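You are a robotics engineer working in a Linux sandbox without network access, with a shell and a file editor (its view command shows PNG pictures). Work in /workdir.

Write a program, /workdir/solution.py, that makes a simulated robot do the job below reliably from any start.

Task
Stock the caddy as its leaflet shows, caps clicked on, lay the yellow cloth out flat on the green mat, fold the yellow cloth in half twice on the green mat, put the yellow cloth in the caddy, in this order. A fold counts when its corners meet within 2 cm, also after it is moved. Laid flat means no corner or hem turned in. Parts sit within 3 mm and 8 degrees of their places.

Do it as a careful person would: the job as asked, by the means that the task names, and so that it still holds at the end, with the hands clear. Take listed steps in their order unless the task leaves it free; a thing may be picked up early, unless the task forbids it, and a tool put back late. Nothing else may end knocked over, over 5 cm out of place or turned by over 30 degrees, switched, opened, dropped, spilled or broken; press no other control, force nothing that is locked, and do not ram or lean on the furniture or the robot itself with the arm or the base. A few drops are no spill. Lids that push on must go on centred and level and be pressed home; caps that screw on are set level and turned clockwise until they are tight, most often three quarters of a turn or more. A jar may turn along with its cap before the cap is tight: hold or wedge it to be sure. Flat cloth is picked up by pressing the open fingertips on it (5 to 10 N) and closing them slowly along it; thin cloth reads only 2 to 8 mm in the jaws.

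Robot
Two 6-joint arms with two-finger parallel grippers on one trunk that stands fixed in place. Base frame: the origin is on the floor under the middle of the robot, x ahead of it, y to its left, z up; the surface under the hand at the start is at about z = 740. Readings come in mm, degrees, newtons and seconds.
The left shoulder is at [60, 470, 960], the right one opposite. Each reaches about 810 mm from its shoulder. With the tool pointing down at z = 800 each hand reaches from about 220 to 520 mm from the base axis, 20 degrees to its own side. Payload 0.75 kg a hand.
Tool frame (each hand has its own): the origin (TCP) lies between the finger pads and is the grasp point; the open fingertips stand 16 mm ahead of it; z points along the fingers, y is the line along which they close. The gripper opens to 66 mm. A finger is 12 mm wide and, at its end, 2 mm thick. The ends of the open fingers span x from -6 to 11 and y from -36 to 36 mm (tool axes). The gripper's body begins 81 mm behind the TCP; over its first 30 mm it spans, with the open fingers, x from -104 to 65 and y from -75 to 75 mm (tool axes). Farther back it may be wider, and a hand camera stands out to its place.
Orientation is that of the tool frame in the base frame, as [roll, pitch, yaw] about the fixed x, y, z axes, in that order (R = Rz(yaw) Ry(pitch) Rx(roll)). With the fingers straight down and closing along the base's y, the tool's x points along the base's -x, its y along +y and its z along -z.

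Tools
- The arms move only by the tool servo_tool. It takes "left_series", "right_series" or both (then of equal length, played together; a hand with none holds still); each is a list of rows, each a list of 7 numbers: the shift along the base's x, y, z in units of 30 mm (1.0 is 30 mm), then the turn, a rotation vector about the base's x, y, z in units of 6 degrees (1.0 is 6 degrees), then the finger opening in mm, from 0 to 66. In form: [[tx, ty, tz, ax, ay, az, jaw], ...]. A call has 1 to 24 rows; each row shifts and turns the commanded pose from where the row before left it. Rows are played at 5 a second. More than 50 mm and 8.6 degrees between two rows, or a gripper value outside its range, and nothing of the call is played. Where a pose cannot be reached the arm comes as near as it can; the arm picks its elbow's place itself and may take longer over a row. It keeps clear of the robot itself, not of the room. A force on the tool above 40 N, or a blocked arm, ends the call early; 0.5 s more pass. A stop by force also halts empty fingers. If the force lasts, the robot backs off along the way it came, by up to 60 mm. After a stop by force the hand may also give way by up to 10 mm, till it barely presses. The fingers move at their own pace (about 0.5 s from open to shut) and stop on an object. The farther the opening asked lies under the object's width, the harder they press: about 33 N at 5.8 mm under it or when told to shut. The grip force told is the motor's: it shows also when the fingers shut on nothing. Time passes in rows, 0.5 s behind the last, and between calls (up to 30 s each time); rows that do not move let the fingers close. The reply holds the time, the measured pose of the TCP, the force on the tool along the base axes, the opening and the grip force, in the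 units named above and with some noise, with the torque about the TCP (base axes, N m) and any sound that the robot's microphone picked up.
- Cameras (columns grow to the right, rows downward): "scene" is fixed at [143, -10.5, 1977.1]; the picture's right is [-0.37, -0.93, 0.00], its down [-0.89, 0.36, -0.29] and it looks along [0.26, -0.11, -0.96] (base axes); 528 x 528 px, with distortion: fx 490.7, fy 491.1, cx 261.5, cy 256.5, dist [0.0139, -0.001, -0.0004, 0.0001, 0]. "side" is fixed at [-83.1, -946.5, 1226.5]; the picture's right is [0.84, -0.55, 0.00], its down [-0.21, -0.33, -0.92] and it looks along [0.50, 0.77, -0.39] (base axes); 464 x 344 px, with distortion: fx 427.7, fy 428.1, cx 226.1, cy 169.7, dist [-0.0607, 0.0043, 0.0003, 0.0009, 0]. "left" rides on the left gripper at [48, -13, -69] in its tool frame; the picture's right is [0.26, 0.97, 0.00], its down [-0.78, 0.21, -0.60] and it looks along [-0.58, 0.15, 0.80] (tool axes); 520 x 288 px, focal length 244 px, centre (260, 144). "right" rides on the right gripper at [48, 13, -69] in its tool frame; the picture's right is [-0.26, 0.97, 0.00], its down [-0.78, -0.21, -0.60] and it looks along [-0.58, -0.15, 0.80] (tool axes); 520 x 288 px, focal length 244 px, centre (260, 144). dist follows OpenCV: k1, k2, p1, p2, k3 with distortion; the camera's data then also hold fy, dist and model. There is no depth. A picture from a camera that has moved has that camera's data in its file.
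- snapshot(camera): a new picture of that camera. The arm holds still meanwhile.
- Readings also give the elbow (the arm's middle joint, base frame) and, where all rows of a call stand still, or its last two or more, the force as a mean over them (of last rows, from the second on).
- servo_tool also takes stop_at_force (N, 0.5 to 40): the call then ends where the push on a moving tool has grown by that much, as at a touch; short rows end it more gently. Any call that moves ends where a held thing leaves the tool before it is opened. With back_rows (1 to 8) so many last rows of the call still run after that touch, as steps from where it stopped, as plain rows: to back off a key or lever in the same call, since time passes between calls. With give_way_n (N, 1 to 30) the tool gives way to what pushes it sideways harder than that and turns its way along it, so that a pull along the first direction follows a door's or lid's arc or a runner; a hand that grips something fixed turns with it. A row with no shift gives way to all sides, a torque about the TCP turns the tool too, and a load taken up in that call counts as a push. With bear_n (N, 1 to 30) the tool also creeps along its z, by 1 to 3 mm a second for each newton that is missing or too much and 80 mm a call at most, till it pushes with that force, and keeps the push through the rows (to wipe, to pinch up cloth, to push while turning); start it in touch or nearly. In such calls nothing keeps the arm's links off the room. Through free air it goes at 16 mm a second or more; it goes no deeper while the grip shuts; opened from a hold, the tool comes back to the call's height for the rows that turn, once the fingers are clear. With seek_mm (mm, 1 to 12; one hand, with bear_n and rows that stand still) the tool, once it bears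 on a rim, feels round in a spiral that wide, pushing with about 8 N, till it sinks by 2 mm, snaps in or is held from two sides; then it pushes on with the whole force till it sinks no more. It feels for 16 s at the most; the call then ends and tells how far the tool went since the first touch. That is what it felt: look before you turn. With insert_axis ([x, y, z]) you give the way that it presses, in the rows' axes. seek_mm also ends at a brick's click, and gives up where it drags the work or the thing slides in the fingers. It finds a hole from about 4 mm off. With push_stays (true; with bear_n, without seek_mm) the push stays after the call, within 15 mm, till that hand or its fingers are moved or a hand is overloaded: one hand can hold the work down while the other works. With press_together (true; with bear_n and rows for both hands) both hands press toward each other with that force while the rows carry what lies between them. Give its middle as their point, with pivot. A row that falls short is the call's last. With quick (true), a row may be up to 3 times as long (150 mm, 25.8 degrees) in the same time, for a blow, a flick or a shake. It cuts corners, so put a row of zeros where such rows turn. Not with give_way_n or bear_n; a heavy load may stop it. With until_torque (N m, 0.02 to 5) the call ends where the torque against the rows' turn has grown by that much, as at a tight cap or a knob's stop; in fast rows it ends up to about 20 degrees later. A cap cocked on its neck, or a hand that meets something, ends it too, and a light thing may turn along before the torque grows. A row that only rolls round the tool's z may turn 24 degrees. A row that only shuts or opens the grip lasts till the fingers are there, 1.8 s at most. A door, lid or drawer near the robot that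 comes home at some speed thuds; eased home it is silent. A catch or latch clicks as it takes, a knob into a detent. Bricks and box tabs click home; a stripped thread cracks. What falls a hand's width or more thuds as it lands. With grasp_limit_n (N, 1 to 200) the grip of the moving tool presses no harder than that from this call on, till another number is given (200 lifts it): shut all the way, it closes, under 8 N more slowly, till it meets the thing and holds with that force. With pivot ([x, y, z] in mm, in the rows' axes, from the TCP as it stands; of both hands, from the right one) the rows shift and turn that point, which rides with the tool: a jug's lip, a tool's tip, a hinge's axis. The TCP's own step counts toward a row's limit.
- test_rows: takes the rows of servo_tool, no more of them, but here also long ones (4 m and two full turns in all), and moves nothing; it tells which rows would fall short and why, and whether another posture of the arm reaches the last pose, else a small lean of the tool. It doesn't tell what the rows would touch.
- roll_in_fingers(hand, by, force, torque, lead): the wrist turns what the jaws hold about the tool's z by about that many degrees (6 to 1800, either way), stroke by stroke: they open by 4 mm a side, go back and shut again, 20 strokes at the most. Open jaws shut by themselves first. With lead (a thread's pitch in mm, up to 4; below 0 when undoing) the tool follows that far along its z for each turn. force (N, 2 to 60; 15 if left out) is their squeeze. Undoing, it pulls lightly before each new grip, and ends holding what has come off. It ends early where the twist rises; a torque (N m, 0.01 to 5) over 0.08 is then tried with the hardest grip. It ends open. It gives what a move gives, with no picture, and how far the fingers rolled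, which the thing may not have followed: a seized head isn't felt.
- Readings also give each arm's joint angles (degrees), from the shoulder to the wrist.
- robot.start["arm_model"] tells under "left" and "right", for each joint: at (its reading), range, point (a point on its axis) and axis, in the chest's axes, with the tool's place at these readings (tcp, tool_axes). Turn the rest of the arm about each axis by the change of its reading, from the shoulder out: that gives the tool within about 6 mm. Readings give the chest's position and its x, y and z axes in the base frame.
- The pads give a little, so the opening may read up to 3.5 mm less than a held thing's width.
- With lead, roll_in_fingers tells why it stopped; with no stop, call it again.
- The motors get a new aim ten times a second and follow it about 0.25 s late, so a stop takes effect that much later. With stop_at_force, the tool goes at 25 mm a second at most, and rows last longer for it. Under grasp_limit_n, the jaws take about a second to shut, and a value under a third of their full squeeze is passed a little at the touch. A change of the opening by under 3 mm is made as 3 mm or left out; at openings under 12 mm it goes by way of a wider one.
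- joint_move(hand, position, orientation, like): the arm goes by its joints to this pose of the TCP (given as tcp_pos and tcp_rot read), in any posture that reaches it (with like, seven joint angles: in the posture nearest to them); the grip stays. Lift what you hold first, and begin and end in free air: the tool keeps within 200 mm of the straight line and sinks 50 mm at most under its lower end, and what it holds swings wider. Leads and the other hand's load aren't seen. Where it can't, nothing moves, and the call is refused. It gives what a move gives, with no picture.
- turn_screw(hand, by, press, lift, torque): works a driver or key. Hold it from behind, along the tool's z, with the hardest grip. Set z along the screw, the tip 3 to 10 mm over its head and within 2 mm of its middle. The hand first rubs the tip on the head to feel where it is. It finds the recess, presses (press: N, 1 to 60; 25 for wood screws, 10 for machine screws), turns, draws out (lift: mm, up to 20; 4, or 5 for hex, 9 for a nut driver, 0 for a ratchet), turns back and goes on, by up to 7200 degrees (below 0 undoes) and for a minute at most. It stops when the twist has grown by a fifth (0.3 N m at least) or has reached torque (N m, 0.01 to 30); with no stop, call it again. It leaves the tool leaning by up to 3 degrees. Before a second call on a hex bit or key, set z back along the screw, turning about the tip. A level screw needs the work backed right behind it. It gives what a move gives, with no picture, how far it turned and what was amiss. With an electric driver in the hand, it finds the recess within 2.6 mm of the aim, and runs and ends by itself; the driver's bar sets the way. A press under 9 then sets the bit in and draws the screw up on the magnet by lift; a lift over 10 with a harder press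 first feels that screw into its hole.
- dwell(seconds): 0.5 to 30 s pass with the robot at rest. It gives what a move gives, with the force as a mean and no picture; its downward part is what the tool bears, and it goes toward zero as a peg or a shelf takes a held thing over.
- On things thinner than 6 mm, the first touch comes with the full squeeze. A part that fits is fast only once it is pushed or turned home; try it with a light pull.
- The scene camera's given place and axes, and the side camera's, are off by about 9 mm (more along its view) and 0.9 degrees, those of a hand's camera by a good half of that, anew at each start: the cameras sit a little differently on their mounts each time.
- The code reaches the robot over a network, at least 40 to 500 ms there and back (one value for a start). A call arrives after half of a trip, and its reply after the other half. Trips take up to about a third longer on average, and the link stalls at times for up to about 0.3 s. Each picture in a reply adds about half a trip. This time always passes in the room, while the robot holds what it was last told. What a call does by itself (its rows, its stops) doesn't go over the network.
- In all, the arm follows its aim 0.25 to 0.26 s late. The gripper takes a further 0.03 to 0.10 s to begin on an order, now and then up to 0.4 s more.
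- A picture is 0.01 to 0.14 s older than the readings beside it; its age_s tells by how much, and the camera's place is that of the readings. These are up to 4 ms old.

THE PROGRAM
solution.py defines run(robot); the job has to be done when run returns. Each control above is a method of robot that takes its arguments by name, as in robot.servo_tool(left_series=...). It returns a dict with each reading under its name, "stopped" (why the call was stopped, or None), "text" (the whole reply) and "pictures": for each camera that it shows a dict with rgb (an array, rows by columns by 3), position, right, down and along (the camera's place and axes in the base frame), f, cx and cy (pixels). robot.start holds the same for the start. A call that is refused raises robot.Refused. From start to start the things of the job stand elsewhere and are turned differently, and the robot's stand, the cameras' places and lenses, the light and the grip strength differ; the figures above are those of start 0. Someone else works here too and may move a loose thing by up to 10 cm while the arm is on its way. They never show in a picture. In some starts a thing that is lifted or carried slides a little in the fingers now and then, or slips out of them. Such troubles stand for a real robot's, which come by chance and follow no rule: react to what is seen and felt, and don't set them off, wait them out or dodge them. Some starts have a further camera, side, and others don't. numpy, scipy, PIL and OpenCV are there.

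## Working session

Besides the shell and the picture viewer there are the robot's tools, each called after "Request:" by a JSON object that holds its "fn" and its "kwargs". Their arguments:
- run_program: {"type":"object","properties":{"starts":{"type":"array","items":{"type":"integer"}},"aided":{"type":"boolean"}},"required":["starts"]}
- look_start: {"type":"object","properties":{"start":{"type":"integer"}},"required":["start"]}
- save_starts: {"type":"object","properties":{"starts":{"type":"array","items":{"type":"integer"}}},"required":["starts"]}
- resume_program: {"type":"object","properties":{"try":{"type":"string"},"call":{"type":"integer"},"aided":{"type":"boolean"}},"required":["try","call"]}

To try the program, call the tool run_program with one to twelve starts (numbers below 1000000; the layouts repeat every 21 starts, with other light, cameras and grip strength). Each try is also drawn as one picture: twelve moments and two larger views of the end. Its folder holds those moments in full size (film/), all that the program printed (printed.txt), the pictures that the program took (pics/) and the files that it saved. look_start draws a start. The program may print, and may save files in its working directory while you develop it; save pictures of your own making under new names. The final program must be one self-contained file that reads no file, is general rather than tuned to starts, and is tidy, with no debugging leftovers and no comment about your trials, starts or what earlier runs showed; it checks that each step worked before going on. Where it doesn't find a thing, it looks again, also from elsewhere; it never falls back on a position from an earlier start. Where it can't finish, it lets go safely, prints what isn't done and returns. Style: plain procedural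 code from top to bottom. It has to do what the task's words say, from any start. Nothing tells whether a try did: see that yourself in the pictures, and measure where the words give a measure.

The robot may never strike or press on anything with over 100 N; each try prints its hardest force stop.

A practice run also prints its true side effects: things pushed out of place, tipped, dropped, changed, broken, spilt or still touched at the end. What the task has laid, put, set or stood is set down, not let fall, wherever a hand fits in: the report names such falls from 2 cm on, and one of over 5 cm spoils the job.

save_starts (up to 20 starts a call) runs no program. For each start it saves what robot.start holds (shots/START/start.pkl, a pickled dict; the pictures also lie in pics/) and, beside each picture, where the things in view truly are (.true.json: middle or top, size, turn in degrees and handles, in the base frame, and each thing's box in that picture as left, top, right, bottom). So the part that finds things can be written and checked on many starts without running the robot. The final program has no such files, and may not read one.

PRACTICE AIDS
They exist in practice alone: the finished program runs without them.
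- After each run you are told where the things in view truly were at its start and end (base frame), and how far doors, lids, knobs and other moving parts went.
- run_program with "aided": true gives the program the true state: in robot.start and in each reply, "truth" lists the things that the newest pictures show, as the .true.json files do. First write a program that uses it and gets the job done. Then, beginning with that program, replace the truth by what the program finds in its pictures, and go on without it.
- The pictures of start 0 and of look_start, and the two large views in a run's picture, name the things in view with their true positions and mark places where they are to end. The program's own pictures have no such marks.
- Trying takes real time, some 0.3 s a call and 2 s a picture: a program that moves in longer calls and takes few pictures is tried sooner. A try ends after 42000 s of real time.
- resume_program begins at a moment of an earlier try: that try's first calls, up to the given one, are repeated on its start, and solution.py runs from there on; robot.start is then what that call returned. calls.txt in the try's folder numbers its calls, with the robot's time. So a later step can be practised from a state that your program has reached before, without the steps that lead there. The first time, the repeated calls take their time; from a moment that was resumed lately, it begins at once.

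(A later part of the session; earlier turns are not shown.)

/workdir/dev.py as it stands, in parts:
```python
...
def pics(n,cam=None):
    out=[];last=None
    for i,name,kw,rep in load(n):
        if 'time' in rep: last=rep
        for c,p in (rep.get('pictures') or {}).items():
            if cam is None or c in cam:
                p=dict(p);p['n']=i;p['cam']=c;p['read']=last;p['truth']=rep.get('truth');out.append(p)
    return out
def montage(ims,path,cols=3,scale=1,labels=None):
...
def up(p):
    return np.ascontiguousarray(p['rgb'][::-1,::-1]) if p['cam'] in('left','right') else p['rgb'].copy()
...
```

```bash
cd /workdir && cat src/fold.py
```

```text
# ---------------------------------------------------------------- spreading the cloth

TOP_OPENING = 46.0


def top_grips(hand, depth, tip, margin):
    """Pinches near a tip with both fingers well on the cloth, which take its top layer: cost, azimuth and pose of each."""
    places, grips = tip + grid(*[np.arange(-99, 100, 3)] * 2, 0), []
    for azimuth in radial(hand, tip) + np.arange(-120, 121, 15):
        ends = [side * TOP_OPENING / 2 * towards(azimuth + 90) for side in (-1, 1)]
        costs = np.linalg.norm(places - tip, axis=1) + sum(4 * np.maximum(0, margin - depth(places + end)) for end in ends)
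        for lean in range(0, 41, 10):
            pose = tip_pose(places[costs.argmin()], azimuth, lean)
            grips.append((effort(hand, pose) + lean / 4 + (costs.min() - 45) / 3, azimuth, pose))
    return [grip for grip in grips if grip[0] < 100]


def tip_costs(outline, avoided):
    """The outline's tips: index, cost, and how nearly each lies at a place that is to be avoided (0 to 1)."""
    return [(i, cost + 25 * (outline[i, 0] < S["front"] + 6),
             max((ramp(np.linalg.norm((outline[i] - place)[:2]), 105, 75) for place in avoided), default=0))
            for i, cost in tips_of(outline)]


def likely_hems(outline, area, avoided):
    """Pairs of tips, the likeliest ends of a hem first: cost and both indices.

    On a cloth that is nearly open, a short side is a hem with a fold across it, and holding that would keep the fold."""
    tips, pairs, per_mm_short = tip_costs(outline, avoided), [], 0.15 + 0.65 * ramp(area, 0.62, 0.72)
    for a, cost_a, stale_a in tips:
        for b, cost_b, stale_b in tips:
            line = outline[b] - outline[a]
            length = np.linalg.norm(line)
            if 165 < length < SIDE + 18:
                off = np.cross(np.roll(outline, -a, 0)[:(b - a) % len(outline)] - outline[a], line)[:, 2] / length
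                unlike_hem = min(0.7 * off.max() - 0.15 * off.min(), 60) + per_mm_short * abs(SIDE - length)
                (least, corner), (most, _) = sorted([(cost_a, a), (cost_b, b)])
                halving = unit(outline[corner - 20] + outline[(corner + 20) % len(outline)] - 2 * outline[corner])
                diagonal = ramp(abs(halving @ line) / length, 0.88, 0.96) * ramp(least, 35, 20)
                pairs.append((unlike_hem + 1.4 * least + 0.6 * most + 40 * diagonal
                              + 60 * stale_a * stale_b + 14 * (stale_a + stale_b), a, b))
    return sorted(pairs)


def best_pair(chart, avoided, margin):
    """Poses for both hands at the likeliest ends of a hem that they can reach, or None."""
    outline, depth, known, lowest, best = outline_of(chart), depth_map(chart), {}, 260, None
    for cost, *ends in likely_hems(outline, area_of(chart), avoided)[:10]:
        for left, right in (ends, ends[::-1]):
            along = unit(outline[right] - outline[left])
            if cost < lowest and along[1] < 0.35:
                options = []
                for (hand, side), i in zip(LEFTWARD.items(), (left, right)):
                    if (hand, i) not in known:
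                        known[hand, i] = top_grips(hand, depth, outline[i], margin)
                    options.append([(grip_cost + abs(wrap(azimuth - heading(side * along))) / 6, pose)
                                    for grip_cost, azimuth, pose in known[hand, i]])
                choices = [(cost + 0.4 * (a[0] + b[0]), {"left": a[1], "right": b[1]}) for a in options[0] for b in options[1]]
                lowest, best = next((choice for choice in sorted(choices, key=lambda choice: choice[0])
                                     if choice[0] < lowest and keep_apart(choice[1])), (lowest, best))
    dbg("  hem", round(lowest), best is not None)
    return best


def best_tip(chart, avoided):
    """The pose for the one hand that best takes a tip of the cloth."""
    outline, depth = outline_of(chart), depth_map(chart)
    options = [(cost + 30 * stale + 0.7 * grip_cost + 60 * (hand == "right"), {hand: pose})
               for i, cost, stale in tip_costs(outline, avoided) for hand in HANDS
               for grip_cost, _, pose in top_grips(hand, depth, outline[i], 18)]
    if not options:
        raise Stuck("the cloth lies out of reach")
    return min(options, key=lambda option: option[0])[1]


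def take_tips(poses):
    """Pinches the cloth at these poses, once more with a hand that has missed it. True if all hold it."""
    if not touch_down(poses, 6):
        return False
    close_on_cloth(poses)
    for hand, pose in poses.items():
        if not holds(hand):
            let_go([hand], TOP_OPENING + 8, 5)
            pinch({hand: pose}, 8)
    return all(holds(hand) for hand in poses)


def trail_out(hand):
    """Lifts the cloth by the tip that one hand holds and trails it out on the mat beside the caddy."""
    tip, R = tip_of(hand), tool_pose(hand)[1]
    start = on_mat(112, max(165, -80 - S["caddy"][1]))
    if hand == "left":
        path = [place for place, _ in trail(start + 352 * towards(81), towards(81), 320)]
    else:
        path = [start + [60, 30, 220], start + [30, 90, 35]]
    poses = [carried(hand, place, tool_frame(radial(hand, place), 0)) for place in path]
    return go(hand, carried(hand, tip + 70 * UP, R), carried(hand, at(tip, TABLE + 220), R), *poses, step=32) and holds(hand)


def laying_way(direction, half):
    """The stations that lay the cloth out along a direction, within reach and clear of the stocked caddy, or None."""
    for travel in (145, 130, 115, 100):
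        for aside in int(max(281, 146 + half)) + np.arange(0, 40, 8):
            way = [line_poses(place, 0, half) for place, _ in trail(on_mat(195 + travel * direction[0], aside), direction, 250)]
            p, R = way[-1]["right"]
            if R[2, 2] < -0.68 and clearance(GRIPPER @ R.T + p) > 11:
                return way
    return None


def lay_out(middle):
    """Lifts the cloth with both hands and lays it out, the held edge first. Returns the way it went, or None."""
    line, yaw, half = held_line()
    away, shift, stations = (line - middle) @ towards(yaw) > 0, on_mat(175, 285) - line, []
    for share in np.linspace(0, 1, 6):
        frames = {hand: blend(tool_pose(hand), (line, LEVEL_HOLD[hand]), share)[1] for hand in HANDS}
        stations.append(line_poses(line + share * shift + (60 + 270 * share**0.5) * UP, yaw * (1 - share), half, frames))
    if not carry(stations):
        return None
    stretch()
    half = held_line()[2]
    direction = towards(0 if away and half < SIDE / 2 and laying_way(towards(0), half) else 180)
    way = laying_way(direction, half)
    return direction if way and carry(way, 26) and all(holds(hand) for hand in HANDS) else None


def smooth(corners, direction):
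    """Draws the cloth against a direction by the two corners on that side, which pulls out the hem opposite."""
    pair = sorted(sorted(corners, key=lambda corner: corner @ direction)[:2], key=lambda corner: -corner[1])
    across, strokes = unit(pair[0] - pair[1]), {}
    length = 55 if direction[0] < 0 else np.clip(corners[:, 0].min() - S["front"], 20, 55)
    for (hand, side), corner in zip(LEFTWARD.items(), pair):
        start = corner + 24 * direction - 22 * side * across
        strokes[hand] = start, start - length * direction + 10 * side * across
    slide(strokes)


def corner_tips(outline, corners):
    """The outline's points that stick out farthest towards the corners, and how far each falls short of the others."""
    tips = outline[np.argmax(outline @ (corners - corners.mean(0)).T, 0)]
    spans = np.linalg.norm(tips[:, None] - tips, axis=2).sum(1)
    return tips, np.maximum((np.median(spans) - spans) / 1.7, np.linalg.norm(corners - tips, axis=1))


def rub_corner(tips, gaps):
    """Rubs the bluntest corner inwards, which rolls out what is tucked under it, and then outwards."""
    tip, gap = tips[gaps.argmax()], gaps.max()
    inward = unit(tips.mean(0) - tip)
    stroke = [tip + by * inward for by in (12, 2 * gap + 28, -10)]
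    dbg("  rub", gaps.round(), tip.round())
    slide({min(HANDS, key=lambda hand: stance(hand, stroke, radial(hand, tip))): stroke}, 4)


def lift_and_lay(views, middle, chart, avoided, one_handed):
    """Takes the cloth by a hem, or else by one tip, and lays it down more open.

    Returns the places to keep off next time, and the direction in which it was laid if both hands did so."""
    poses = not one_handed and best_pair(chart, avoided, 12 if area_of(chart) > 0.56 else 16) or best_tip(chart, avoided)
    dbg("  grips", [(h, (p + R @ FINGERTIP).round()[:2], round(heading(np.cross(R[:, 1], UP)))) for h, (p, R) in poses.items()])
    swing({hand: PARKED[hand] for hand in HANDS if hand not in poses})
    if not hover(poses, TOP_OPENING):
        return avoided + [pose[0] for pose in poses.values()], None
    if has_moved(views, middle, poses):
        return [], None
    if not take_tips(poses):
        missed = [pose[0] for hand, pose in poses.items() if not holds(hand)]
        let_go(poses)
        return avoided + missed, None
    direction = lay_out(middle) if len(poses) == 2 else None
    if direction is None and not (len(poses) == 1 and trail_out(*poses)):
        dbg("fold: dropped", [reading(h, "gripper_width") for h in HANDS])
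        set_down(poses)
        return [], None
    held = [tip_of(hand) for hand in poses]
    let_go(poses)
    return held, direction


def out_of_square(corners):
    return abs(np.linalg.norm(corners[0] - corners[2]) - np.linalg.norm(corners[1] - corners[3]))


def over_caddy(place):
    return (np.abs(to_caddy(place)[:2]) < CADDY_HIGH[:2] + 10).all()


def take_out_of_caddy(middle, attempt):
    """Pinches the cloth where it lies in the caddy, at another place with each attempt, and puts it back on the mat."""
    place = to_caddy(middle) + 60 * towards(90 + 137 * attempt)
    place = from_caddy(TRAY_MIDDLE + np.clip(place - TRAY_MIDDLE, -45, 45) * [1, 1, 0]) + 8 * UP
    poses = {"right": tip_pose(place, S["caddy"][2], 10)}
    swing({"left": PARKED["left"]})
    if hover(poses, OPEN) and pinch(poses, 10):
        go("right", shifted(tool_pose("right"), 230 * UP))
        trail_out("right")
    set_down(poses)


def spread_cloth():
    """Lays the cloth out flat. Returns its corners, with the views that show them."""
    avoided, direction, strokes, rubs, misses, near_misses = S.pop("spine", []), None, 0, 0, 0, 0
    for attempt in range(60):
        views, middle = find_cloth()
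        chart = cloth_chart(views, middle, FLAT)
        area, outline = area_of(chart), outline_of(chart)
        corners, flaw = rectangle_of(outline)
        tips, gaps = corner_tips(outline, corners)
        shortfall, leeway = SIDE - sides_of(corners).min(), np.interp(near_misses, (0, 4, 14, 30), (0, 4, 4, 14))
        report("see %d" % attempt); dbg("  area", round(area, 2), "flaw", round(flaw, 1), sides_of(corners).round(), sides_of(tips).min().round(), gaps.round())
        square = sides_of(tips).min() > SIDE - 11 - leeway and out_of_square(corners) < 20 + leeway
        if square and flaw < 7.5 + 1.4 * leeway and np.abs(middle - on_mat(185, 285)).max() < 75:
            return corners, views
        if LOG.t > S["until"]: break  # dev
        near_misses += area > 0.94
        if area > 0.9 and shortfall < 12 and gaps.max() > 8 and rubs < 2 and (strokes or direction is None):
            rub_corner(tips, gaps)
            rubs += 1
        elif direction is not None and shortfall < 80 and area > (0.7, 0.88, 0.88, 2)[strokes]:
            smooth(corners, direction * (-1)**strokes)
            strokes += 1
        elif over_caddy(middle):
            take_out_of_caddy(middle, attempt)
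        else:
            misses = 0 if area > 0.58 else misses + 1
            chart = chart if area > 0.78 else cloth_chart(views, middle, HEAPED)
            heaped = area < 0.4 and not avoided
            avoided, direction = lift_and_lay(views, middle, chart, avoided, heaped or misses % 7 == 6)
            strokes = rubs = 0
    raise Stuck("the cloth could not be laid out flat")


# ---------------------------------------------------------------- folding the cloth and putting it away

END_OPENING, SCOOP_OPENING = 56.0, 36.0


def side_of(corners, azimuth):
    """The middle of the side that faces an azimuth, and the direction from there into the cloth."""
    middles = (corners + np.roll(corners, -1, 0)) / 2
    i = np.argmax(middles @ towards(azimuth))
    return middles[i], unit(middles[i - 2] - middles[i])


def into_caddy(view):
    """The view with the caddy's walls left out, and with its pale floor standing in for the mat."""
    feet = from_caddy(np.array([[-1, -1, 0], [1, -1, 0], [1, 1, 0], [-1, 1, 0]]) * (CADDY_HIGH - 2))
    walls = [np.vstack([ends, ends + CADDY_HIGH[2] * UP]) for ends in np.stack([feet, np.roll(feet, 1, 0)], 1)]
    return dict(blanked(view, walls, 2), maps={"mat": colour_map(view, "pale")})


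def overshoot(corners):
    """How far the second fold, if it has just been made, has carried the upper corners past the lower ones."""
    if "lower corner" not in S:
        return 0
    corner, along = S.pop("lower corner")
    return (corner - corners[np.linalg.norm(corners - corner, axis=1).argmin()]) @ along


def see_folded(folds):
    """Looks at the cloth. Returns its corners and the views if it lies folded so many times with its edges flush."""
    views, middle = find_cloth()
    height = 2 + 4 * folds
    if over_caddy(middle):
        views, height = [into_caddy(view) for view in views], height + TRAY_MIDDLE[2]
    corners, flaw = rectangle_of(outline_of(cloth_chart(views, middle, (height,))))
    sides = np.sort(sides_of(corners)) - SIDE / np.array([2, 2, folds, folds])
    if folds == 1:
        excess = flaw - 10.5, -8 - sides.min(), sides[1] - 9, sides[3] - 14
    else:
        excess = flaw - 14, -13 - sides.min(), sides.max() - 16, overshoot(corners) - 14.5
    report("FOLD%d" % folds); dbg("  area", 0, "flaw", round(flaw, 1), sides_of(corners).round(), corners[:, :2].round().tolist(), np.round(excess))
    return (corners, views) if max(excess) < S["leeway"] else None


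def ready(poses, opening, corners, views):
    """Brings these hands over their poses. True if they have got there and the cloth still lies where it was seen."""
    swing({hand: PARKED[hand] for hand in HANDS if hand not in poses})
    return hover(poses, opening) and not has_moved(views, corners.mean(0), poses)


def fold_first(corners, views):
    """Pinches the middles of both side hems, so that the halves hang together, and lays them down. True if laid."""
    poses = {}
    for hand, side in LEFTWARD.items():
        edge, inward = side_of(corners, 90 * side)
        place = edge + 14 * inward + 1.5 * towards(0)
        poses[hand] = tip_pose(place, heading(inward), stance(hand, [place], heading(inward))[1])
    if not ready(poses, PINCH_OPENING, corners, views):
        return False
    if not pinch(poses):
        let_go(HANDS)
        return False
    line, yaw, half = held_line()
    end = at([S["front"] + 48, max(0.4 * S["front"] + 16, S["caddy"][1] + 290)], TABLE)
    way = [line_poses(place, 0, half + 1, {hand: turn([0, -tilt, 0]) @ LEVEL_HOLD[hand] for hand in HANDS})
           for place, tilt in trail(end, towards(180), 125, 20, 70)]
    level = {hand: turn(yaw * UP) @ LEVEL_HOLD[hand] for hand in HANDS}
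    laid = (carry([line_poses(line + height * UP, yaw, half + 1, level) for height in (80, 165)] + way[:1], 24)
            and carry(way[1:], 20) and all(holds(hand) for hand in HANDS))
    shots()
    if laid:
        S["spine"] = [tip_of(hand) for hand in HANDS]
        let_go(HANDS)
    else:
        set_down(HANDS)
    return laid


def end_grip(end, along):
    """For the left hand's pinch across the middle of the strip's end: its cost, its lean and its pose.

    The inner finger stands on the cloth, and a slight tilt brings the outer one down on the mat."""
    across = np.cross(along, UP)
    place = end + 18 * along + 6 * across
    cost, lean = min((lean + effort("left", tip_pose(place, heading(across), lean)), lean) for lean in range(0, 36, 5))
    p, R = tip_pose(place + 2 * UP, heading(across), lean)
    return cost, lean, pose_with(FINGERTIP, p + R @ FINGERTIP, turn(4.5 * across) @ R)


def take_end(pose, along):
    """Pins both layers with the inner finger and sweeps their hems up against it with the outer one. True if they are held."""
    if touch_down({"left": pose}, 2):
        shift_with_fingers("left", 20 * along - UP, np.arange(SHUT, END_OPENING - 3, 4)[::-1], grasp_limit_n=200)
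        still(["left"], [SHUT] * 2)
        dbg("pinch", [("left", tip_of("left"), reading("left", "gripper_width"))])
    if not holds("left"):
        let_go(["left"])
    return holds("left")


def pat(corner, inward):
    """Presses a corner of the folded cloth flat with the left hand's open fingertips."""
    across = np.cross(inward, UP)
    poses = {"left": tip_pose(corner - 14 * inward - 47 * across + 4 * UP, heading(-inward), 0)}
    if hover(poses, OPEN):
        touch_down(poses, 6)
    lift_off(poses)


def fold_second(corners, views):
    """Takes the strip's right end by both hems and turns it over onto the left end. True if turned."""
    (end, along), far = side_of(corners, -90), side_of(corners, 90)[0]
    across = np.cross(along, UP)
    cost, lean, pose = end_grip(end, along)
    if cost > 150 or not ready({"left": pose}, END_OPENING, corners, views) or not take_end(pose, along):
        return False
    start = at(tip_of("left"), TABLE)
    goal = far - 29 * along + ((start - end) @ across + 4) * across
    report("pinched"); dbg("  lean", lean, "tip", (start - end).round(1), "end", end.round(), "far", far.round())
    # Too much lean would bring the tilted hand in line with the forearm, where the wrist cannot follow.
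    arc = [carried("left", start + share * (goal - start) + height * UP,
                   turn(-tilt * across) @ turn(max(0, lean - 8) * min(1, 3 * share) * along) @ pose[1])
           for share, height, tilt in ((0.08, 40, 10), (0.28, 72, 25), (0.5, 80, 40), (0.72, 66, 50), (0.9, 38, 50), (1, 20, 50))]
    bared = np.array([end + a * along + b * across for a in range(10, 46, 5) for b in range(-55, 56, 10)])
    both = go("left", *arc[:3], step=18) and holds("left") and shows_cloth(bared) < 0.15
    report("mid"); dbg("  left behind", shows_cloth(bared))
    if not (both and go("left", *arc[3:], step=18) and go("left", arc[-1]) and holds("left")):
        dbg("fold: back")
        go("left", *arc[2::-1], shifted(pose, 14 * UP), step=18)
        let_go(["left"])
        return False
    shots(); report("over"); dbg("  tip", tip_of("left"), tip_of("left") - goal)
    shift_with_fingers("left", -20 * tool_pose("left")[1][:, 1], (11, 21, 31, 41))
    go("left", shifted(tool_pose("left"), 55 * along), step=12)
    lift_off(["left"])
    shots(); report("open")
    S["lower corner"], S["spine"] = (max(corners, key=lambda corner: corner @ (across - along)), along), []
    pat(far + SIDE / 4 * across, along)
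    return True


def tilted(azimuth, tilt):
    """Fingers one above the other, tilted from straight down towards an azimuth, with the motor to the right of it."""
    return turn(tilt * towards(azimuth - 90)) @ tool_frame(azimuth - 90, 0)


def scoop(corners, views):
    """Slips the right hand's lower finger just under the folded edge and takes all four layers. True if it holds them."""
    edge, inward = side_of(corners, -90)
    lower = FINGERTIP + [0, -SCOOP_OPENING / 2, 0]
    S["askew"] = min(range(0, -33, -8), key=lambda by: -by / 3 + effort(
        "right", pose_with(lower, edge + 12 * inward, tilted(heading(inward) + by, 50))))
    R = tilted(heading(inward) + S["askew"], 50)
    poses = {"right": pose_with(lower, edge - 10 * inward, R)}
    p = poses["right"][0]
    dbg("  scoop", S["askew"], strain("right", shifted(poses["right"], 20 * inward)), wrist_span("right", poses["right"]), clearance(GRIPPER @ R.T + p))
    if clearance(GRIPPER @ R.T + p) < 4 or not ready(poses, SCOOP_OPENING, corners, views):
        return False
    if touch_down(poses, 3):
        for _ in range(2):
            p, R = tool_pose("right")
            go("right", (p + (edge + 9 * inward - p - R @ lower) * [1, 1, 0], R), step=8, push=-0.5 * UP)
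        dbg("  scooped", tool_pose("right")[0] + tool_pose("right")[1] @ lower - edge)
        if close_on_cloth(poses):
            return True
    let_go(poses)
    return False


def draw_into_caddy(views):
    """Trails the held pad over the caddy's wall and lays it on the floor inside. True if it was held to the end."""
    caddy, score = search_caddy(views[0], S["caddy"], 120)
    dbg("  caddy", caddy - S["caddy"], round(score, 2))
    if score > 0.7 and np.linalg.norm((caddy - S["caddy"])[:2]) > 14:
        S["caddy"] = caddy
    tip, azimuth = tip_of("right"), S["caddy"][2] + 90
    stations = [(tip - 25 * towards(azimuth) + 20 * UP, 50)] + [
        (from_caddy(np.array([TRAY_MIDDLE[0], y, height])), tilt)
        for y, height, tilt in ((min(to_caddy(tip)[1] - 110, 150), 72, 48), (10, 72, 42), (-25, 58, 36), (-52, 38, 30), (-64, 24, 30))]
    way = [carried("right", place, turn(-10 * towards(azimuth) * (i > 1)) @ tilted(azimuth + S["askew"], tilt))
           for i, (place, tilt) in enumerate(stations)]
    done = go("right", *way[:2], step=20)
    shots(); report("hang")
    done = done and go("right", *way[2:], step=16) and holds("right")
    shots(); report("laid"); dbg("  tip", to_caddy(tip_of("right")))
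    if done:
        let_go(["right"], 24)
    else:
        set_down(["right"])
    return done


def lies_in_caddy(corners):
    return (np.abs(to_caddy(corners) - TRAY_MIDDLE)[:, :2] < [106, 102]).all()


def put_in_caddy(corners, views):
    return lies_in_caddy(corners) or scoop(corners, views) and draw_into_caddy(views)


def again_until(step, seen, look_again):
    """Tries a step on the cloth as it was seen, and while it fails, on the cloth as it is seen anew. True if it worked."""
    for _ in range(3):
        if not seen or step(*seen):
            return bool(seen)
        seen = look_again()
    return False


def stow_cloth():
    """Lays the cloth flat, folds it twice and puts it in the caddy; begins anew if a fold turns out askew."""
    for leeway in (0, 1, 2, 4, 8, 16):
        S["leeway"] = leeway
        if (again_until(fold_first, spread_cloth(), spread_cloth)
                and again_until(fold_second, see_folded(1), lambda: see_folded(1))
                and again_until(put_in_caddy, see_folded(2), lambda: see_folded(2))):
            seen = see_folded(2)
            if seen and lies_in_caddy(seen[0]):
                return
        dbg("fold: AGAIN")
    raise Stuck("the cloth could not be folded neatly and put in the caddy")
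```

```bash
cd /workdir && ls shots | tr '\n' ' '; ls runs | tr '\n' ' '; cat dev.py; cat devlog.py; grep -h "^calib\|calib " runs/053_*/dbg.txt | cut -c1-220 | head -40
```

```text
0 1 10 11 12 13 14 15 16 17 18 19 2 3 4 5 6 7 8 9 002_start0 003_start1 003_start2 003_start3 003_start4 004_start16 004_start6 004_start7 005_start0 005_start1 005_start11 005_start13 005_start17 005_start5 005_start8 005_start9 006_start1 007_start0 007_start13 007_start5 008_start13 008_start14 008_start19 008_start2 008_start5 008_start9 009_start18 009_start19 010_start13 010_start14 010_start19 010_start2 010_start5 010_start9 011_start0 011_start10 011_start11 011_start13 011_start17 011_start2 011_start3 011_start9 012_start1 012_start15 012_start6 012_start7 013_start10 013_start13 014_start1 014_start15 014_start6 014_start7 015_start1 016_start1 017_start1 018_start1 019_start1 020_start1 021_start1 021_start11 021_start13 021_start2 021_start3 021_start5 021_start6 021_start9 022_start1 022_start10 022_start11 022_start13 022_start14 022_start19 022_start2 022_start3 022_start5 022_start6 022_start7 022_start9 023_start3 024_start6 025_start3 026_start6 027_start3 028_start6 029_start3 030_start6 031_start6 032_start23 032_start24 032_start25 032_start29 032_start30 032_start31 032_start32 032_start33 032_start34 032_start38 032_start39 032_start41 033_start6 034_start6 035_start6 036_start6 037_start6 038_start0 038_start1 038_start10 038_start11 038_start13 038_start14 038_start19 038_start2 038_start3 038_start5 038_start7 038_start9 039_start13 040_start13 041_start13 042_start13 043_start13 044_start13 045_start13 046_start13 047_start13 048_start13 049_start13 050_start1 050_start10 050_start11 050_start15 050_start17 050_start19 050_start2 050_start3 050_start5 050_start6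 050_start7 050_start9 051_start32 052_start32 053_start42 053_start43 053_start46 053_start47 053_start48 053_start49 053_start50 053_start54 053_start56 053_start57 053_start58 053_start61 import pickle,glob,numpy as np,cv2
np.set_printoptions(precision=2,suppress=True,linewidth=200)
def rundir(n):
    return glob.glob('/workdir/runs/%03d_*'%int(n))[0] if str(n).isdigit() else n
def load(n):
    out=[]
    with open(rundir(n)+'/log.pkl','rb') as f:
        while True:
            try: out.append(pickle.load(f))
            except Exception: break
    return out
def pics(n,cam=None):
    out=[];last=None
    for i,name,kw,rep in load(n):
        if 'time' in rep: last=rep
        for c,p in (rep.get('pictures') or {}).items():
            if cam is None or c in cam:
                p=dict(p);p['n']=i;p['cam']=c;p['read']=last;p['truth']=rep.get('truth');out.append(p)
    return out
def montage(ims,path,cols=3,scale=1,labels=None):
    o=[]
    h=max(i.shape[0] for i in ims);w=max(i.shape[1] for i in ims)
    for k,im in enumerate(ims):
        if im.ndim==2: im=np.dstack([im]*3)
        b=np.zeros((h,w,3),np.uint8);b[:im.shape[0],:im.shape[1]]=im
        b=cv2.resize(b,None,fx=scale,fy=scale,interpolation=cv2.INTER_CUBIC if scale>1 else cv2.INTER_AREA)
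        b=np.ascontiguousarray(b[:,:,::-1])
        if labels: cv2.putText(b,str(labels[k]),(4,18),0,0.6,(255,0,255),2)
        o.append(b)
    while len(o)%cols:o.append(np.zeros_like(o[0]))
    cv2.imwrite(path,np.vstack([np.hstack(o[i:i+cols]) for i in range(0,len(o),cols)]),[cv2.IMWRITE_JPEG_QUALITY,92])
def up(p):
    return np.ascontiguousarray(p['rgb'][::-1,::-1]) if p['cam'] in('left','right') else p['rgb'].copy()
def tr(p,name):
    for t in (p.get('truth') or []):
        if name in t['name']: return t

# ---- dev logging (not part of the final program)
import pickle as _pk
class _Log:
    def __init__(s, r):
        s._r = r; s.Refused = r.Refused; s.start = r.start; s.n = 0; s.truth = r.start.get('truth'); s.t = 0
        s._g = open('state.pkl', 'wb'); s._f = open('log.pkl', 'wb'); s._w('start', {}, r.start)
    def _w(s, name, kw, rep):
        _pk.dump((s.n, name, kw, rep), s._f); s._f.flush()
    def __getattr__(s, name):
        f = getattr(s._r, name)
        def g(**kw):
            rep = f(**kw); s.n += 1
            if rep.get('truth'): s.truth = rep['truth']
            s.t = rep.get('time', s.t)
            s._w(name, kw, rep)
            _pk.dump((s.n, ({k: v for k, v in S.items() if k not in ('robot', 'fingers', 'FIT', 'views', 'slacks', 'most')}, globals().get('KNOWN'))), s._g); s._g.flush()
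            return rep
        return g
_run = run
def run(robot):
    import builtins
    lg = _Log(robot)
    globals()['LOG'] = lg
    globals()['print'] = lambda *a, **k: builtins.print('[%d %.0fs]' % (lg.n, lg.t), *a, flush=True, **k)
    np.set_printoptions(precision=1, suppress=True, linewidth=200)
    _run(lg)
def dbg(*a):
    import builtins
    with open('dbg.txt','a') as f: builtins.print('[%d %.0fs]' % (LOG.n, LOG.t), *a, file=f)
def true(name):
    for t in LOG.truth or []:
        if name in t['name']: return t
def restore(robot):
    import base64
    st, known = min(_pk.loads(base64.b64decode(_STATE)), key=lambda e: abs(e[0] - robot.start['time']))[1]
    S.clear(); S.update(st); S['robot'] = robot
    if 'time' in robot.start: S['reading'] = robot.start
    if known: KNOWN.update(known)
[14 17s] calib right [-0.  -1.9  0.5  1.3  3.1  0.2  0.  -0.   2.2 -0.3 -0.3  0.5 -0.8  1.4 -4.6] [788.   15.2   2. ] [19  1  6  9 32 15] [19 10  6 13 39 22] [1.01, 0.85, 1.19]
[26 35s] calib right [-0.  -0.5  0.2 -1.1  5.8  5.7  0.  -0.   1.4 -0.2 -0.1  0.2 -1.5  1.2 -4. ] [ 825.1 -289.5  -47.3] [ 0 10  7  9  0  3] [ 0 12 11 16  2  5] [0.86, 1.01, 1.18]
[38 52s] calib right [-0.   2.6  1.6 -2.   2.9  6.3  0.  -0.  -2.   0.1 -0.3  0.3 -1.1  1.8 -4. ] [ 766.7 -170.4   -0.4] [ 1 25 38  4  6  8] [ 2 31 43  9  9 12] [0.87, 1.01, 1.17]
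[14 15s] calib right [  0.   -0.1   0.4   2.    1.9   0.8   0.    0.    0.8  -0.5   0.2   0.9  -1.5   1.  -14.1] [ 489.7 -254.6    0.1] [204 204 171 144 144 179] [205 204 171 144 144 179] [0.97, 0.97, 1.07]
[29 35s] calib left [-1.1  0.5 -0.2  4.2  3.   3.8 -1.6 -2.1 -1.   0.4  0.3 -0.3  2.7 -4.9 -2.2] [ 489.7 -254.6    0.1] [161 138 156 138] [162 138 157 139] [0.96, 0.98, 1.07]
[14 18s] calib right [  0.    0.1  -0.3   2.4  -0.1   0.7   0.   -0.   -1.6  -0.3  -0.6   0.1  -0.9  -4.8 -13.2] [ 497.3 -250.7    0.8] [174 176 175 150 177 206] [174 176 175 150 179 206] [0.97, 0.99, 1.04]
[29 41s] calib left [ -0.7   0.2  -0.1   4.5  -0.1  -1.7 -12.7  -2.8  -0.9  -0.1   0.2  -0.   -3.7   0.8  12.3] [ 497.3 -250.7    0.8] [187 230 225 201] [187 230 226 201] [0.95, 0.98, 1.07]
[14 15s] calib right [-0.   1.1 -1.  -6.2 -0.9  0.9  0.  -0.   0.4  0.   0.3  0.2 -3.8  1.5  3.5] [ 510.9 -277.3   -2.1] [223 222 191 150 137 237] [223 223 192 150 139 239] [0.95, 0.98, 1.07]
[29 36s] calib left [-1.4  0.4 -0.7 -0.5 -1.   0.4 27.8 -5.9 -1.7  0.1  0.3 -0.2  5.4  2.6  4.5] [ 510.9 -277.3   -2.1] [114 182 154 160] [130 182 154 160] [0.94, 0.98, 1.09]
[14 18s] calib right [ 0.   0.4 -0.4  2.7 -0.6 -5.3 -0.  -0.  -1.  -0.4  0.3 -0.2  1.7 -0.8 -6.4] [ 498.6 -250.1    0.5] [187 160 136 149 148 209] [193 161 136 150 148 209] [0.99, 0.98, 1.03]
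[29 41s] calib left [-0.8  0.4 -0.5  3.6  0.5  0.9 -6.3  0.8 -1.   0.7 -0.3 -0.1  0.  -0.2 -2.8] [ 498.6 -250.1    0.5] [188 190 167 182] [189 190 168 182] [1.0, 0.97, 1.03]
[14 14s] calib right [-0.   0.3 -0.6 -1.1  0.2 -3.2 -0.  -0.  -2.6  0.1  0.   0.2  3.2 -1.1  5. ] [ 502.6 -262.8   -0.3] [232 206 172 188 175 198] [237 206 172 189 175 213] [0.96, 0.99, 1.05]
[29 33s] calib left [ 0.1  0.5 -1.1 -1.3 -3.4  0.9 -7.2 -0.3 -0.3 -0.2 -0.3  0.3 -1.5  1.6 -6.5] [ 502.6 -262.8   -0.3] [182 174 137 152] [183 174 137 152] [1.01, 0.98, 1.01]
[14 14s] calib right [ 0.   0.3 -1.   2.1  1.3  0.3 -0.   0.  -3.5 -0.2 -0.   0.2  0.6 -5.6  5.1] [ 495.8 -253.1    0.7] [192 203 150 162 142 189] [202 204 157 163 144 191] [0.96, 0.98, 1.07]
[29 35s] calib left [  1.3  -0.4  -0.1  -2.2   1.2  -2.  -12.1   3.4  -0.3  -0.2  -0.   -0.2   0.2   2.8 -14.2] [ 495.8 -253.1    0.7] [189 181 153 172] [189 181 153 174] [0.96, 0.97, 1.08]
[14 13s] calib right [-0.   0.5 -0.9  1.3  1.  -1.8  0.   0.  -2.7 -0.5 -0.2  0.8 -0.9  1.1 -0.4] [ 497.4 -253.7    0.5] [219 210 181 136 158 200] [220 210 183 136 158 206] [1.03, 0.99, 0.98]
[29 32s] calib left [-0.   0.1 -0.1  1.3  0.5 -1.2 -5.9 -0.4 -1.4 -0.4  0.2 -0.1 -3.1 -7.3 -3.9] [ 497.4 -253.7    0.5] [163 159 136 147] [163 159 141 147] [1.03, 0.99, 0.99]
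[14 14s] calib right [ 0.   0.  -0.1  0.7  0.4 -2.7 -0.   0.  -2.5  0.1  0.7  0.2 -9.  -3.   8.9] [ 497.3 -256.7    0. ] [163 184 138 107 135 158] [172 184 138 108 135 162] [1.03, 0.99, 0.98]
[29 34s] calib left [ 0.8  0.5 -0.2 -1.4  1.1 -4.8 -0.8  1.1  0.8 -0.   0.1 -0.3 -7.4  2.   3.9] [ 497.3 -256.7    0. ] [177 176 176 165] [178 177 176 165] [0.99, 0.99, 1.02]
[14 17s] calib right [ 0.   0.3 -0.5 -0.2  1.8 -0.1  0.  -0.  -3.4 -0.4 -0.4  0.1 -5.   1.2  1.7] [ 494.5 -259.8   -0. ] [204 214 148 130 148 182] [212 214 148 130 148 183] [0.99, 0.99, 1.02]
[29 39s] calib left [-0.2  0.3 -0.4  0.5  0.8  1.  -1.9 -2.5 -0.8  0.1  0.6  0.6 -0.4  3.5  1.8] [ 494.5 -259.8   -0. ] [187 164 183 179] [187 164 183 180] [1.0, 0.99, 1.01]
[14 15s] calib right [-0.   0.4 -0.6 -1.2  0.5  2.2  0.  -0.  -4.  -0.2  0.4  0.   7.7  0.6  0.7] [ 499.7 -262.     0.1] [186 169 161 168 174 194] [196 171 162 168 174 196] [0.98, 0.98, 1.05]
[29 35s] calib left [ 1.6  0.3 -0.7 -5.3 -1.6 -1.3 -6.2  1.9  0.   0.1  0.  -0.9  0.1 -3.5 -2.6] [ 499.7 -262.     0.1] [170 196 183 180] [172 196 183 180] [0.99, 0.98, 1.04]
[14 15s] calib right [-0.  -0.1 -0.1 -1.1  0.7  1.4  0.   0.  -4.6 -0.4 -0.1  0.5 -0.2 -1.6 -3.9] [ 497.4 -313.2   -0.2] [185 178 136 143 146 172] [192 178 136 143 146 190] [0.97, 0.99, 1.04]
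[29 36s] calib left [-0.2  0.2 -0.7 -0.2  0.7  1.2  2.3 -3.3 -0.3 -0.4  0.1 -0.1  5.8  3.4  1.9] [ 497.4 -313.2   -0.2] [150 168 168 177] [150 168 168 177] [0.95, 0.99, 1.07]
```

```bash
cd /workdir && grep -h "calib " runs/0*/dbg.txt | sed -E 's/.*calib (left|right).*\[([0-9., ]+)\]$/\1 \2/' | sort -u | awk '{gsub(",","");print $1,$2,$3,$4}' | sort -k4 -n | awk '{printf "%s | ", $0}'; echo; cat > t63.py <<'E'
from dev import *
ps=pics('runs/053_start42')
montage([up(p) for p in ps[:9]],'v/a.jpg',3,0.8,[p['cam']+str(p['n']) for p in ps[:9]])
E
python3 t63.py
```

```text
left 1.06 0.98 0.97 | left 1.05 0.98 0.98 | right 1.03 0.99 0.98 | right 1.05 0.98 0.98 | left 1.02 0.99 0.99 | left 1.03 0.98 0.99 | left 1.03 0.99 0.99 | right 1.03 0.98 0.99 | right 1.03 0.99 0.99 | right 1.04 0.98 0.99 | left 1.0 1.0 1.0 | left 1.02 0.99 1.0 | left 1.03 0.97 1.0 | right 1.0 1.0 1.0 | right 1.03 0.97 1.0 | left 1.0 0.99 1.01 | left 1.01 0.98 1.01 | left 1.02 0.97 1.01 | left 1.03 0.97 1.01 | right 1.01 0.97 1.01 | right 1.01 0.98 1.01 | left 0.99 0.99 1.02 | left 1.0 0.98 1.02 | right 0.99 0.99 1.02 | right 1.0 0.98 1.02 | right 1.01 0.97 1.02 | right 1.02 0.97 1.02 | left 0.98 0.99 1.03 | left 0.99 0.98 1.03 | left 1.0 0.97 1.03 | right 0.98 0.99 1.03 | right 0.99 0.97 1.03 | right 0.99 0.98 1.03 | right 1.0 0.97 1.03 | left 0.96 0.99 1.04 | left 0.98 0.99 1.04 | left 0.99 0.98 1.04 | right 0.97 0.99 1.04 | right 0.98 0.98 1.04 | right 0.98 0.99 1.04 | left 0.97 0.98 1.05 | left 0.98 0.97 1.05 | right 0.96 0.99 1.05 | right 0.96 1.0 1.05 | right 0.98 0.98 1.05 | left 0.97 0.97 1.06 | right 0.95 0.99 1.06 | right 0.96 0.99 1.06 | right 0.98 0.97 1.06 | left 0.95 0.98 1.07 | left 0.95 0.99 1.07 | left 0.96 0.98 1.07 | left 0.97 0.97 1.07 | right 0.95 0.98 1.07 | right 0.95 0.99 1.07 |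 right 0.96 0.98 1.07 | right 0.97 0.97 1.07 | left 0.94 0.98 1.08 | left 0.95 0.98 1.08 | left 0.96 0.97 1.08 | right 0.96 0.97 1.08 | left 0.94 0.98 1.09 | left 0.95 0.97 1.09 | left 0.94 0.97 1.1 | right 0.92 0.98 1.12 | right 0.87 1.01 1.17 | right 0.86 1.01 1.18 | right 1.01 0.85 1.19 | 
```

View /workdir/v/a.jpg

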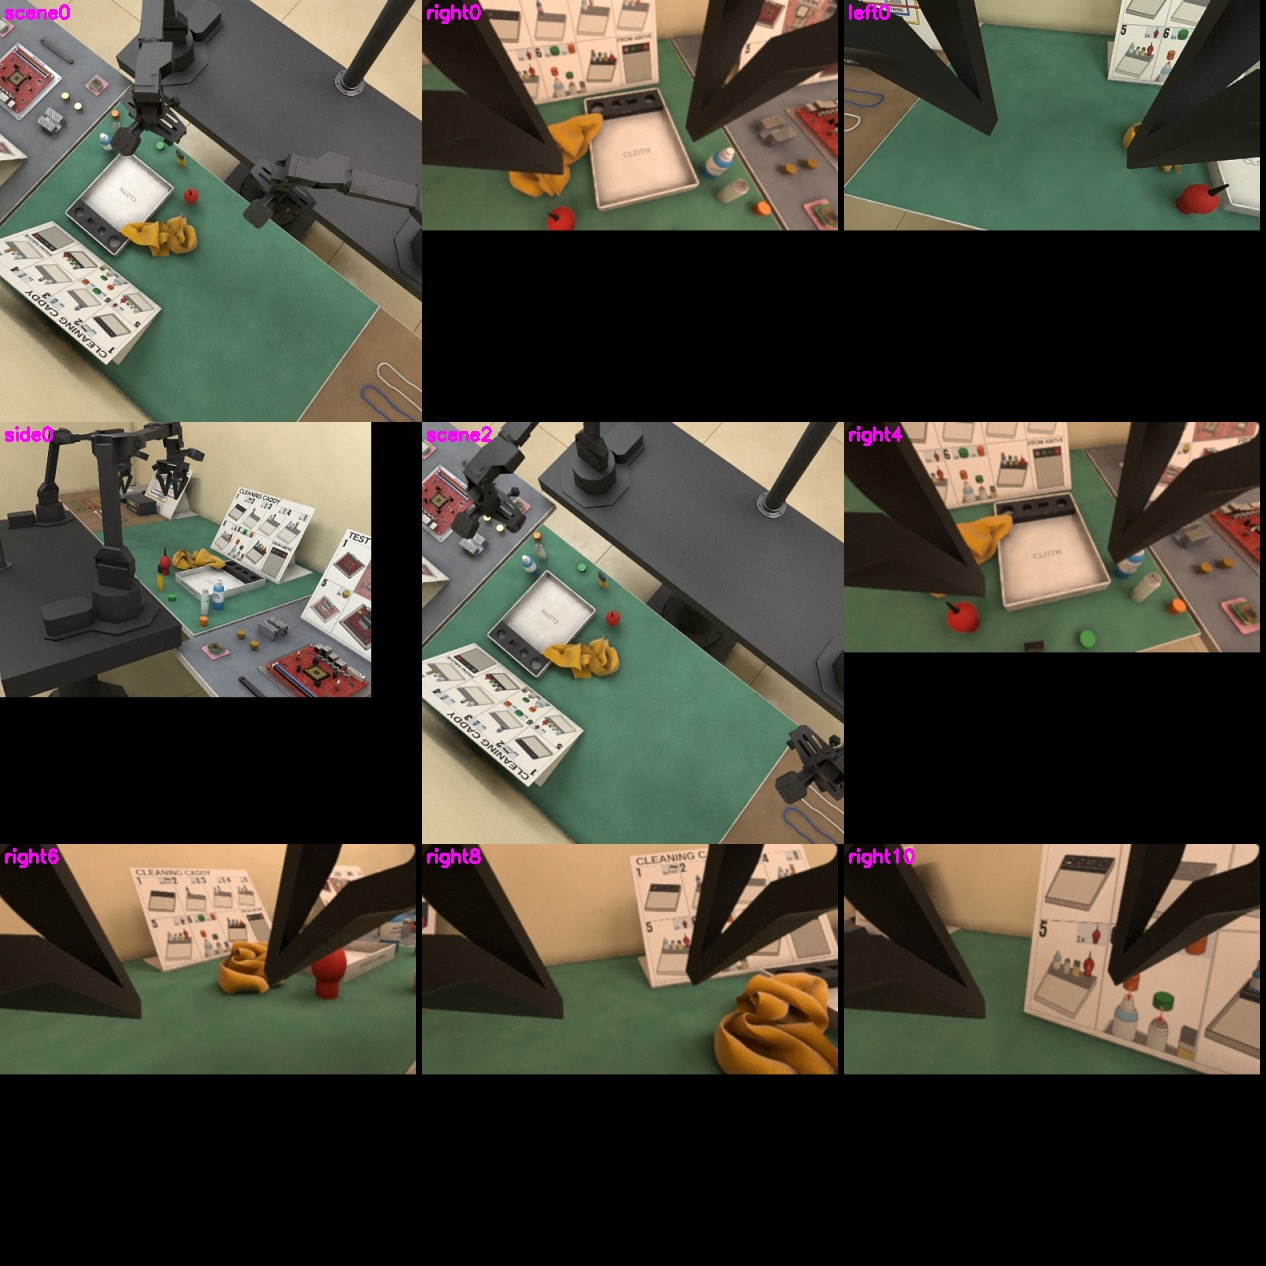

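```bash
cd /workdir && cat t60.py; cat ed.py; sed -n 1,30p t58.py; ls -la surveys.pkl pads.pkl; cat build.py
```

```text
from offl import *
import time,sys
QUIET=True
def cands(name,views,k=3):
    x,y,_=S['caddy']
    feet=grid(np.arange(S['front']+15,x+160,6),np.arange(y-300,y+480,6),TABLE);feet=feet[(np.abs(to_caddy(feet)[:,:2])>CADDY_HIGH[:2]+5).any(1)]
    e=np.array([part_evidence(v,name,feet) for v in views]);sc=e[:,0].sum(0)/(e[:,1].sum(0)+0.08*len(views));out=[]
    for _ in range(k):
        i=sc.argmax();f=feet[i];s=sc[i];sc[np.linalg.norm(feet-f,axis=1)<35]=-1
        vs=[views[j] for j in np.argsort(-e[:,1,i]-0.3*e[:,0,i])[:3] if e[j,1,i]>0.3]
        if s<0.15 or not vs: break
        f,s2=search_part(name,views,f,0)
        x,fit=fit_standing(name,vs,f);out.append((at(x,TABLE),s2,fit))
    return out
for run,st,V,T,n in pickle.load(open('surveys.pkl','rb'))[int(sys.argv[1])::2]:
    S.update(st);sv=[v for v in V if v['name'] in HANDS and v['n']<=n];o=[];t0=time.time()
    re=[v for v in sv if v['name']=='right'][-3:]+[v for v in sv if v['name']=='left'][-1:]+[v for v in V if v['name']=='scene' and v['n']<=n][-1:]
    for name in ('bottle','tube','brush','lid','cap'):
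        r=''
        for vs in (sv,re):
            c=cands(name,vs);t=[k for k in c if np.linalg.norm(k[0]-T[name])<15];f=max([k for k in c if np.linalg.norm(k[0]-T[name])>=15],key=lambda k:k[1]+k[2],default=(0,0,0))
            t=t[0] if t else (0,0,0)
            r+=f" {t[1]*100:.0f}+{t[2]*100:.0f}/{f[1]*100:.0f}+{f[2]*100:.0f}"+('!' if t[1]+t[2]<f[1]+f[2]+.15 else '')
        o.append(name[:2]+r)
    print(run[5:],' | '.join(o),round(time.time()-t0),flush=True)
def sub(p,a,b,n=1):
    s=open(p).read(); assert s.count(a)>=1,(p,a[:50]); open(p,'w').write(s.replace(a,b) if n==0 else s.replace(a,b,n))
def between(p,a,b,new):
    s=open(p).read(); i=s.index(a); j=s.index(b,i) if b else len(s); open(p,'w').write(s[:i]+new+s[j:])
from offl import *
import sys,re
QUIET=True
NAMES=dict(bottle='blue spray bottle',tube='swab tube',brush='yellow dusting brush',puffer='red air puffer',cap='orange spray cap',lid='green swab lid')
out=[]
for run in sorted(glob.glob('runs/032_*')+glob.glob('runs/053_*')):
    D=open(run+'/dbg.txt').read()
    m=re.search(r'\[(\d+) \d+s\] seen bottle',D)
    if not m: continue
    n=int(m[1]);L=fresh(run)
    with open(run+'/state.pkl','rb') as f:
        while True:
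            k,st=pickle.load(f)
            if k>n: break
    rb=S['robot'];S.update(st[0]);S['robot']=rb;K=st[1]
    P=[p for p in pics(run) if 0<p['n']<=n+2]
    V=[view_of(p) for p in P]
    T={}
    for _,_,_,rep in L[:n+1]:
        for t in rep.get('truth') or []: T[t['name']]=t
    W=lambda p:at(from_caddy(np.array(p,float)-at(T['white cleaning caddy']['centre'],TABLE)),TABLE)
    out.append((run,{k:v for k,v in S.items() if k not in('robot','reading')},[{k:v for k,v in v.items() if k not in('truth','raw')} for v in V],{k:W(T[v]['centre']) for k,v in NAMES.items()},n))
pickle.dump(out,open('surveys.pkl','wb'));print(len(out))
-rw-r--r-- 1 agent agent 149024537 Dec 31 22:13 pads.pkl
-rw-r--r-- 1 agent agent 451948870 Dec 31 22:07 surveys.pkl
import sys,pickle,base64
args=sys.argv[1:];extra=''
if '--resume' in args:
    i=args.index('--resume');rest=args[i+1:];args=args[:i];sts=[]
    for run,n in zip(rest[::2],map(int,rest[1::2])):
        with open(f'/workdir/runs/{run}/state.pkl','rb') as f:
            while True:
                try: k,v=pickle.load(f)
                except EOFError: break
                if k<=n: st=v
        sts.append((float([l for l in open(f'/workdir/runs/{run}/calls.txt') if l.split()[0]==str(n)][0].split()[1]),st))
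    extra=f'\n_STATE={base64.b64encode(pickle.dumps(sts))!r}\n'
s=''.join(open(f).read()+'\n' for f in args)+extra+open('/workdir/devlog.py').read()
compile(s,'solution.py','exec')
open('/workdir/solution.py','w').write(s)
```

```bash
cd /workdir && grep -E "seen|first|second" runs/053_start50/dbg.txt | cut -c1-110 | head -60; cat offl.py; grep -hE " first " runs/053_*/dbg.txt runs/032_*/dbg.txt | awk '{print $(NF-1), $NF}' | sort -n | head -30 | tr '\n' '|'
```

```text
[34 42s] seen bottle [ 302.  -386.1  740. ] 0.56
[34 42s] seen tube [ 242.  -228.1  740. ] 0.45
[34 42s] seen brush [ 288.  -299.1  740. ] 0.6
[34 42s] seen puffer [415.  -67.1 740. ] 0.73
[34 42s] seen lid [ 319.  -151.1  740. ] 0.73
[34 42s] seen cap [ 474.  -418.1  740. ] 0.86
[36 49s] first bottle [ 310.3 -391.     6.7] 0.72 0.27
[43 55s] seen bottle [ 302.  -386.1  740. ] 0.6
[43 55s] seen tube [ 244.  -239.1  740. ] 0.58
[43 55s] seen brush [ 286.  -302.1  740. ] 0.5
[43 55s] seen puffer [417.  -66.1 740. ] 0.6
[43 55s] seen lid [ 321.  -153.1  740. ] 0.68
[43 55s] seen cap [ 476.  -418.1  740. ] 0.81
[45 58s] first bottle [ 311.2 -384.9   21.7] 0.71 0.35
[49 64s] second [ 306.9 -390.7   23.1] 0.24 [ 307.  -390.9   19.7] 0.24 20 -41 30
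[57 72s] seen bottle [ 302.  -387.1  740. ] 0.6
[57 72s] seen tube [ 245.  -239.1  740. ] 0.6
[57 72s] seen brush [ 287.  -302.1  740. ] 0.49
[57 72s] seen puffer [417.  -65.1 740. ] 0.6
[57 72s] seen lid [ 316.  -147.1  740. ] 0.65
[57 72s] seen cap [ 475.  -416.1  740. ] 0.81
[59 75s] first bottle [ 310.  -397.    -6.7] 0.66 0.25
[66 82s] seen bottle [ 302.  -385.1  740. ] 0.59
[66 82s] seen tube [ 243.  -238.1  740. ] 0.6
[66 82s] seen brush [ 286.  -301.1  740. ] 0.56
[66 82s] seen puffer [417.  -66.1 740. ] 0.61
[66 82s] seen lid [ 318.  -148.1  740. ] 0.65
[66 82s] seen cap [ 475.  -417.1  740. ] 0.81
[68 85s] first bottle [ 312.6 -389.5   34.9] 0.72 0.33
[72 90s] second [ 311.7 -392.9   36.6] 0.2 [ 310.7 -392.7   36.2] 0.19 20 -42 30
[80 98s] seen bottle [ 302.  -387.1  740. ] 0.6
[80 98s] seen tube [ 243.  -238.1  740. ] 0.59
[80 98s] seen brush [ 287.  -302.1  740. ] 0.57
[80 98s] seen puffer [417.  -64.1 740. ] 0.62
[80 98s] seen lid [ 317.  -148.1  740. ] 0.7
[80 98s] seen cap [ 476.  -417.1  740. ] 0.81
[82 101s] first bottle [ 312.  -384.    42.8] 0.71 0.3
[86 106s] second [ 307.1 -390.9   45.6] 0.22 [ 306.9 -390.7   52.4] 0.26 20 -41 30
[94 115s] seen bottle [ 302.  -386.1  740. ] 0.6
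[94 115s] seen tube [ 245.  -238.1  740. ] 0.6
[94 115s] seen brush [ 286.  -301.1  740. ] 0.52
[94 115s] seen puffer [416.  -65.1 740. ] 0.64
[94 115s] seen lid [ 321.  -153.1  740. ] 0.66
[94 115s] seen cap [ 476.  -417.1  740. ] 0.81
[96 118s] first bottle [ 310.2 -397.1  -13.7] 0.65 0.2
[101 124s] first tube [ 225.  -218.1    0. ] 0.56 0.0
[108 130s] seen bottle [ 302.  -387.1  740. ] 0.6
[108 130s] seen tube [ 245.  -239.1  740. ] 0.6
[108 130s] seen brush [ 286.  -302.1  740. ] 0.5
[108 130s] seen puffer [417.  -64.1 740. ] 0.61
[108 130s] seen lid [ 319.  -148.1  740. ] 0.7
[108 130s] seen cap [ 478.  -416.1  740. ] 0.81
[112 135s] first tube [ 238.  -250.4    9.4] 0.56 0.42
[116 141s] second [ 255.9 -261.4    7.3] 0.09 [ 258.4 -262.9    8.4] 0.11 20 -9 30
[124 149s] seen bottle [ 302.  -386.1  740. ] 0.6
[124 149s] seen tube [ 245.  -239.1  740. ] 0.6
[124 149s] seen brush [ 286.  -302.1  740. ] 0.6
[124 149s] seen puffer [417.  -66.1 740. ] 0.61
[124 149s] seen lid [ 320.  -153.1  740. ] 0.68
[124 149s] seen cap [ 475.  -417.1  740. ] 0.81
# offline helpers: load the source modules without a robot
from dev import *
import os
def dbg(*a):
    if not QUIET: print(*a)
QUIET=False
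for m in ('kin','cam','motion','calib','survey','parts','stock','cloth','fold','main'):
    if os.path.exists(f'/workdir/src/{m}.py'): exec(open(f'/workdir/src/{m}.py').read())
class FakeRobot:
    Refused=RuntimeError
    def __init__(s,start): s.start=start
    def snapshot(s,camera): return {'pictures':{camera:s.pic}}
def view_of(p):
    S['reading']=p['read'];S['robot'].pic=p
    v=look(p['cam']);v['n']=p['n'];v['truth']=p.get('truth');return v
def fresh(run):
    L=load(run);begin(FakeRobot(L[0][3]));return L
def dots(im,px,c=(255,0,255),r=1):
    for u in np.reshape(px,(-1,2)):
        if abs(u).max()<2000: cv2.circle(im,(int(u[0]*16),int(u[1]*16)),int(r*16),c,-1,cv2.LINE_AA,4)
    return im
def views_of(run,cams=None,a=0,b=1e9):
    L=fresh(run);st=[]
    with open(run+'/state.pkl','rb') as f:
        while True:
            try: st.append(pickle.load(f))
            except EOFError: break
    rb=S['robot'];S.update(st[-1][1][0]);S['robot']=rb
    return [view_of(p) for p in pics(run,cams) if a<=p['n']<=b and p['read'] is not None],st[-1][1][1]
0.38 1.0|0.4 0.75|0.4 0.87|0.43 0.06|0.43 0.67|0.44 0.92|0.47 0.14|0.47 0.85|0.47 0.91|0.48 0.87|0.5 0.18|0.5 0.8|0.5 0.91|0.56 0.0|0.56 0.39|0.56 0.42|0.57 0.77|0.58 0.63|0.61 0.91|0.61 1.0|0.62 0.67|0.62 1.0|0.64 0.33|0.64 0.92|0.64 1.0|0.65 0.2|0.66 0.25|0.66 0.36|0.66 0.87|0.66 0.88|
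```

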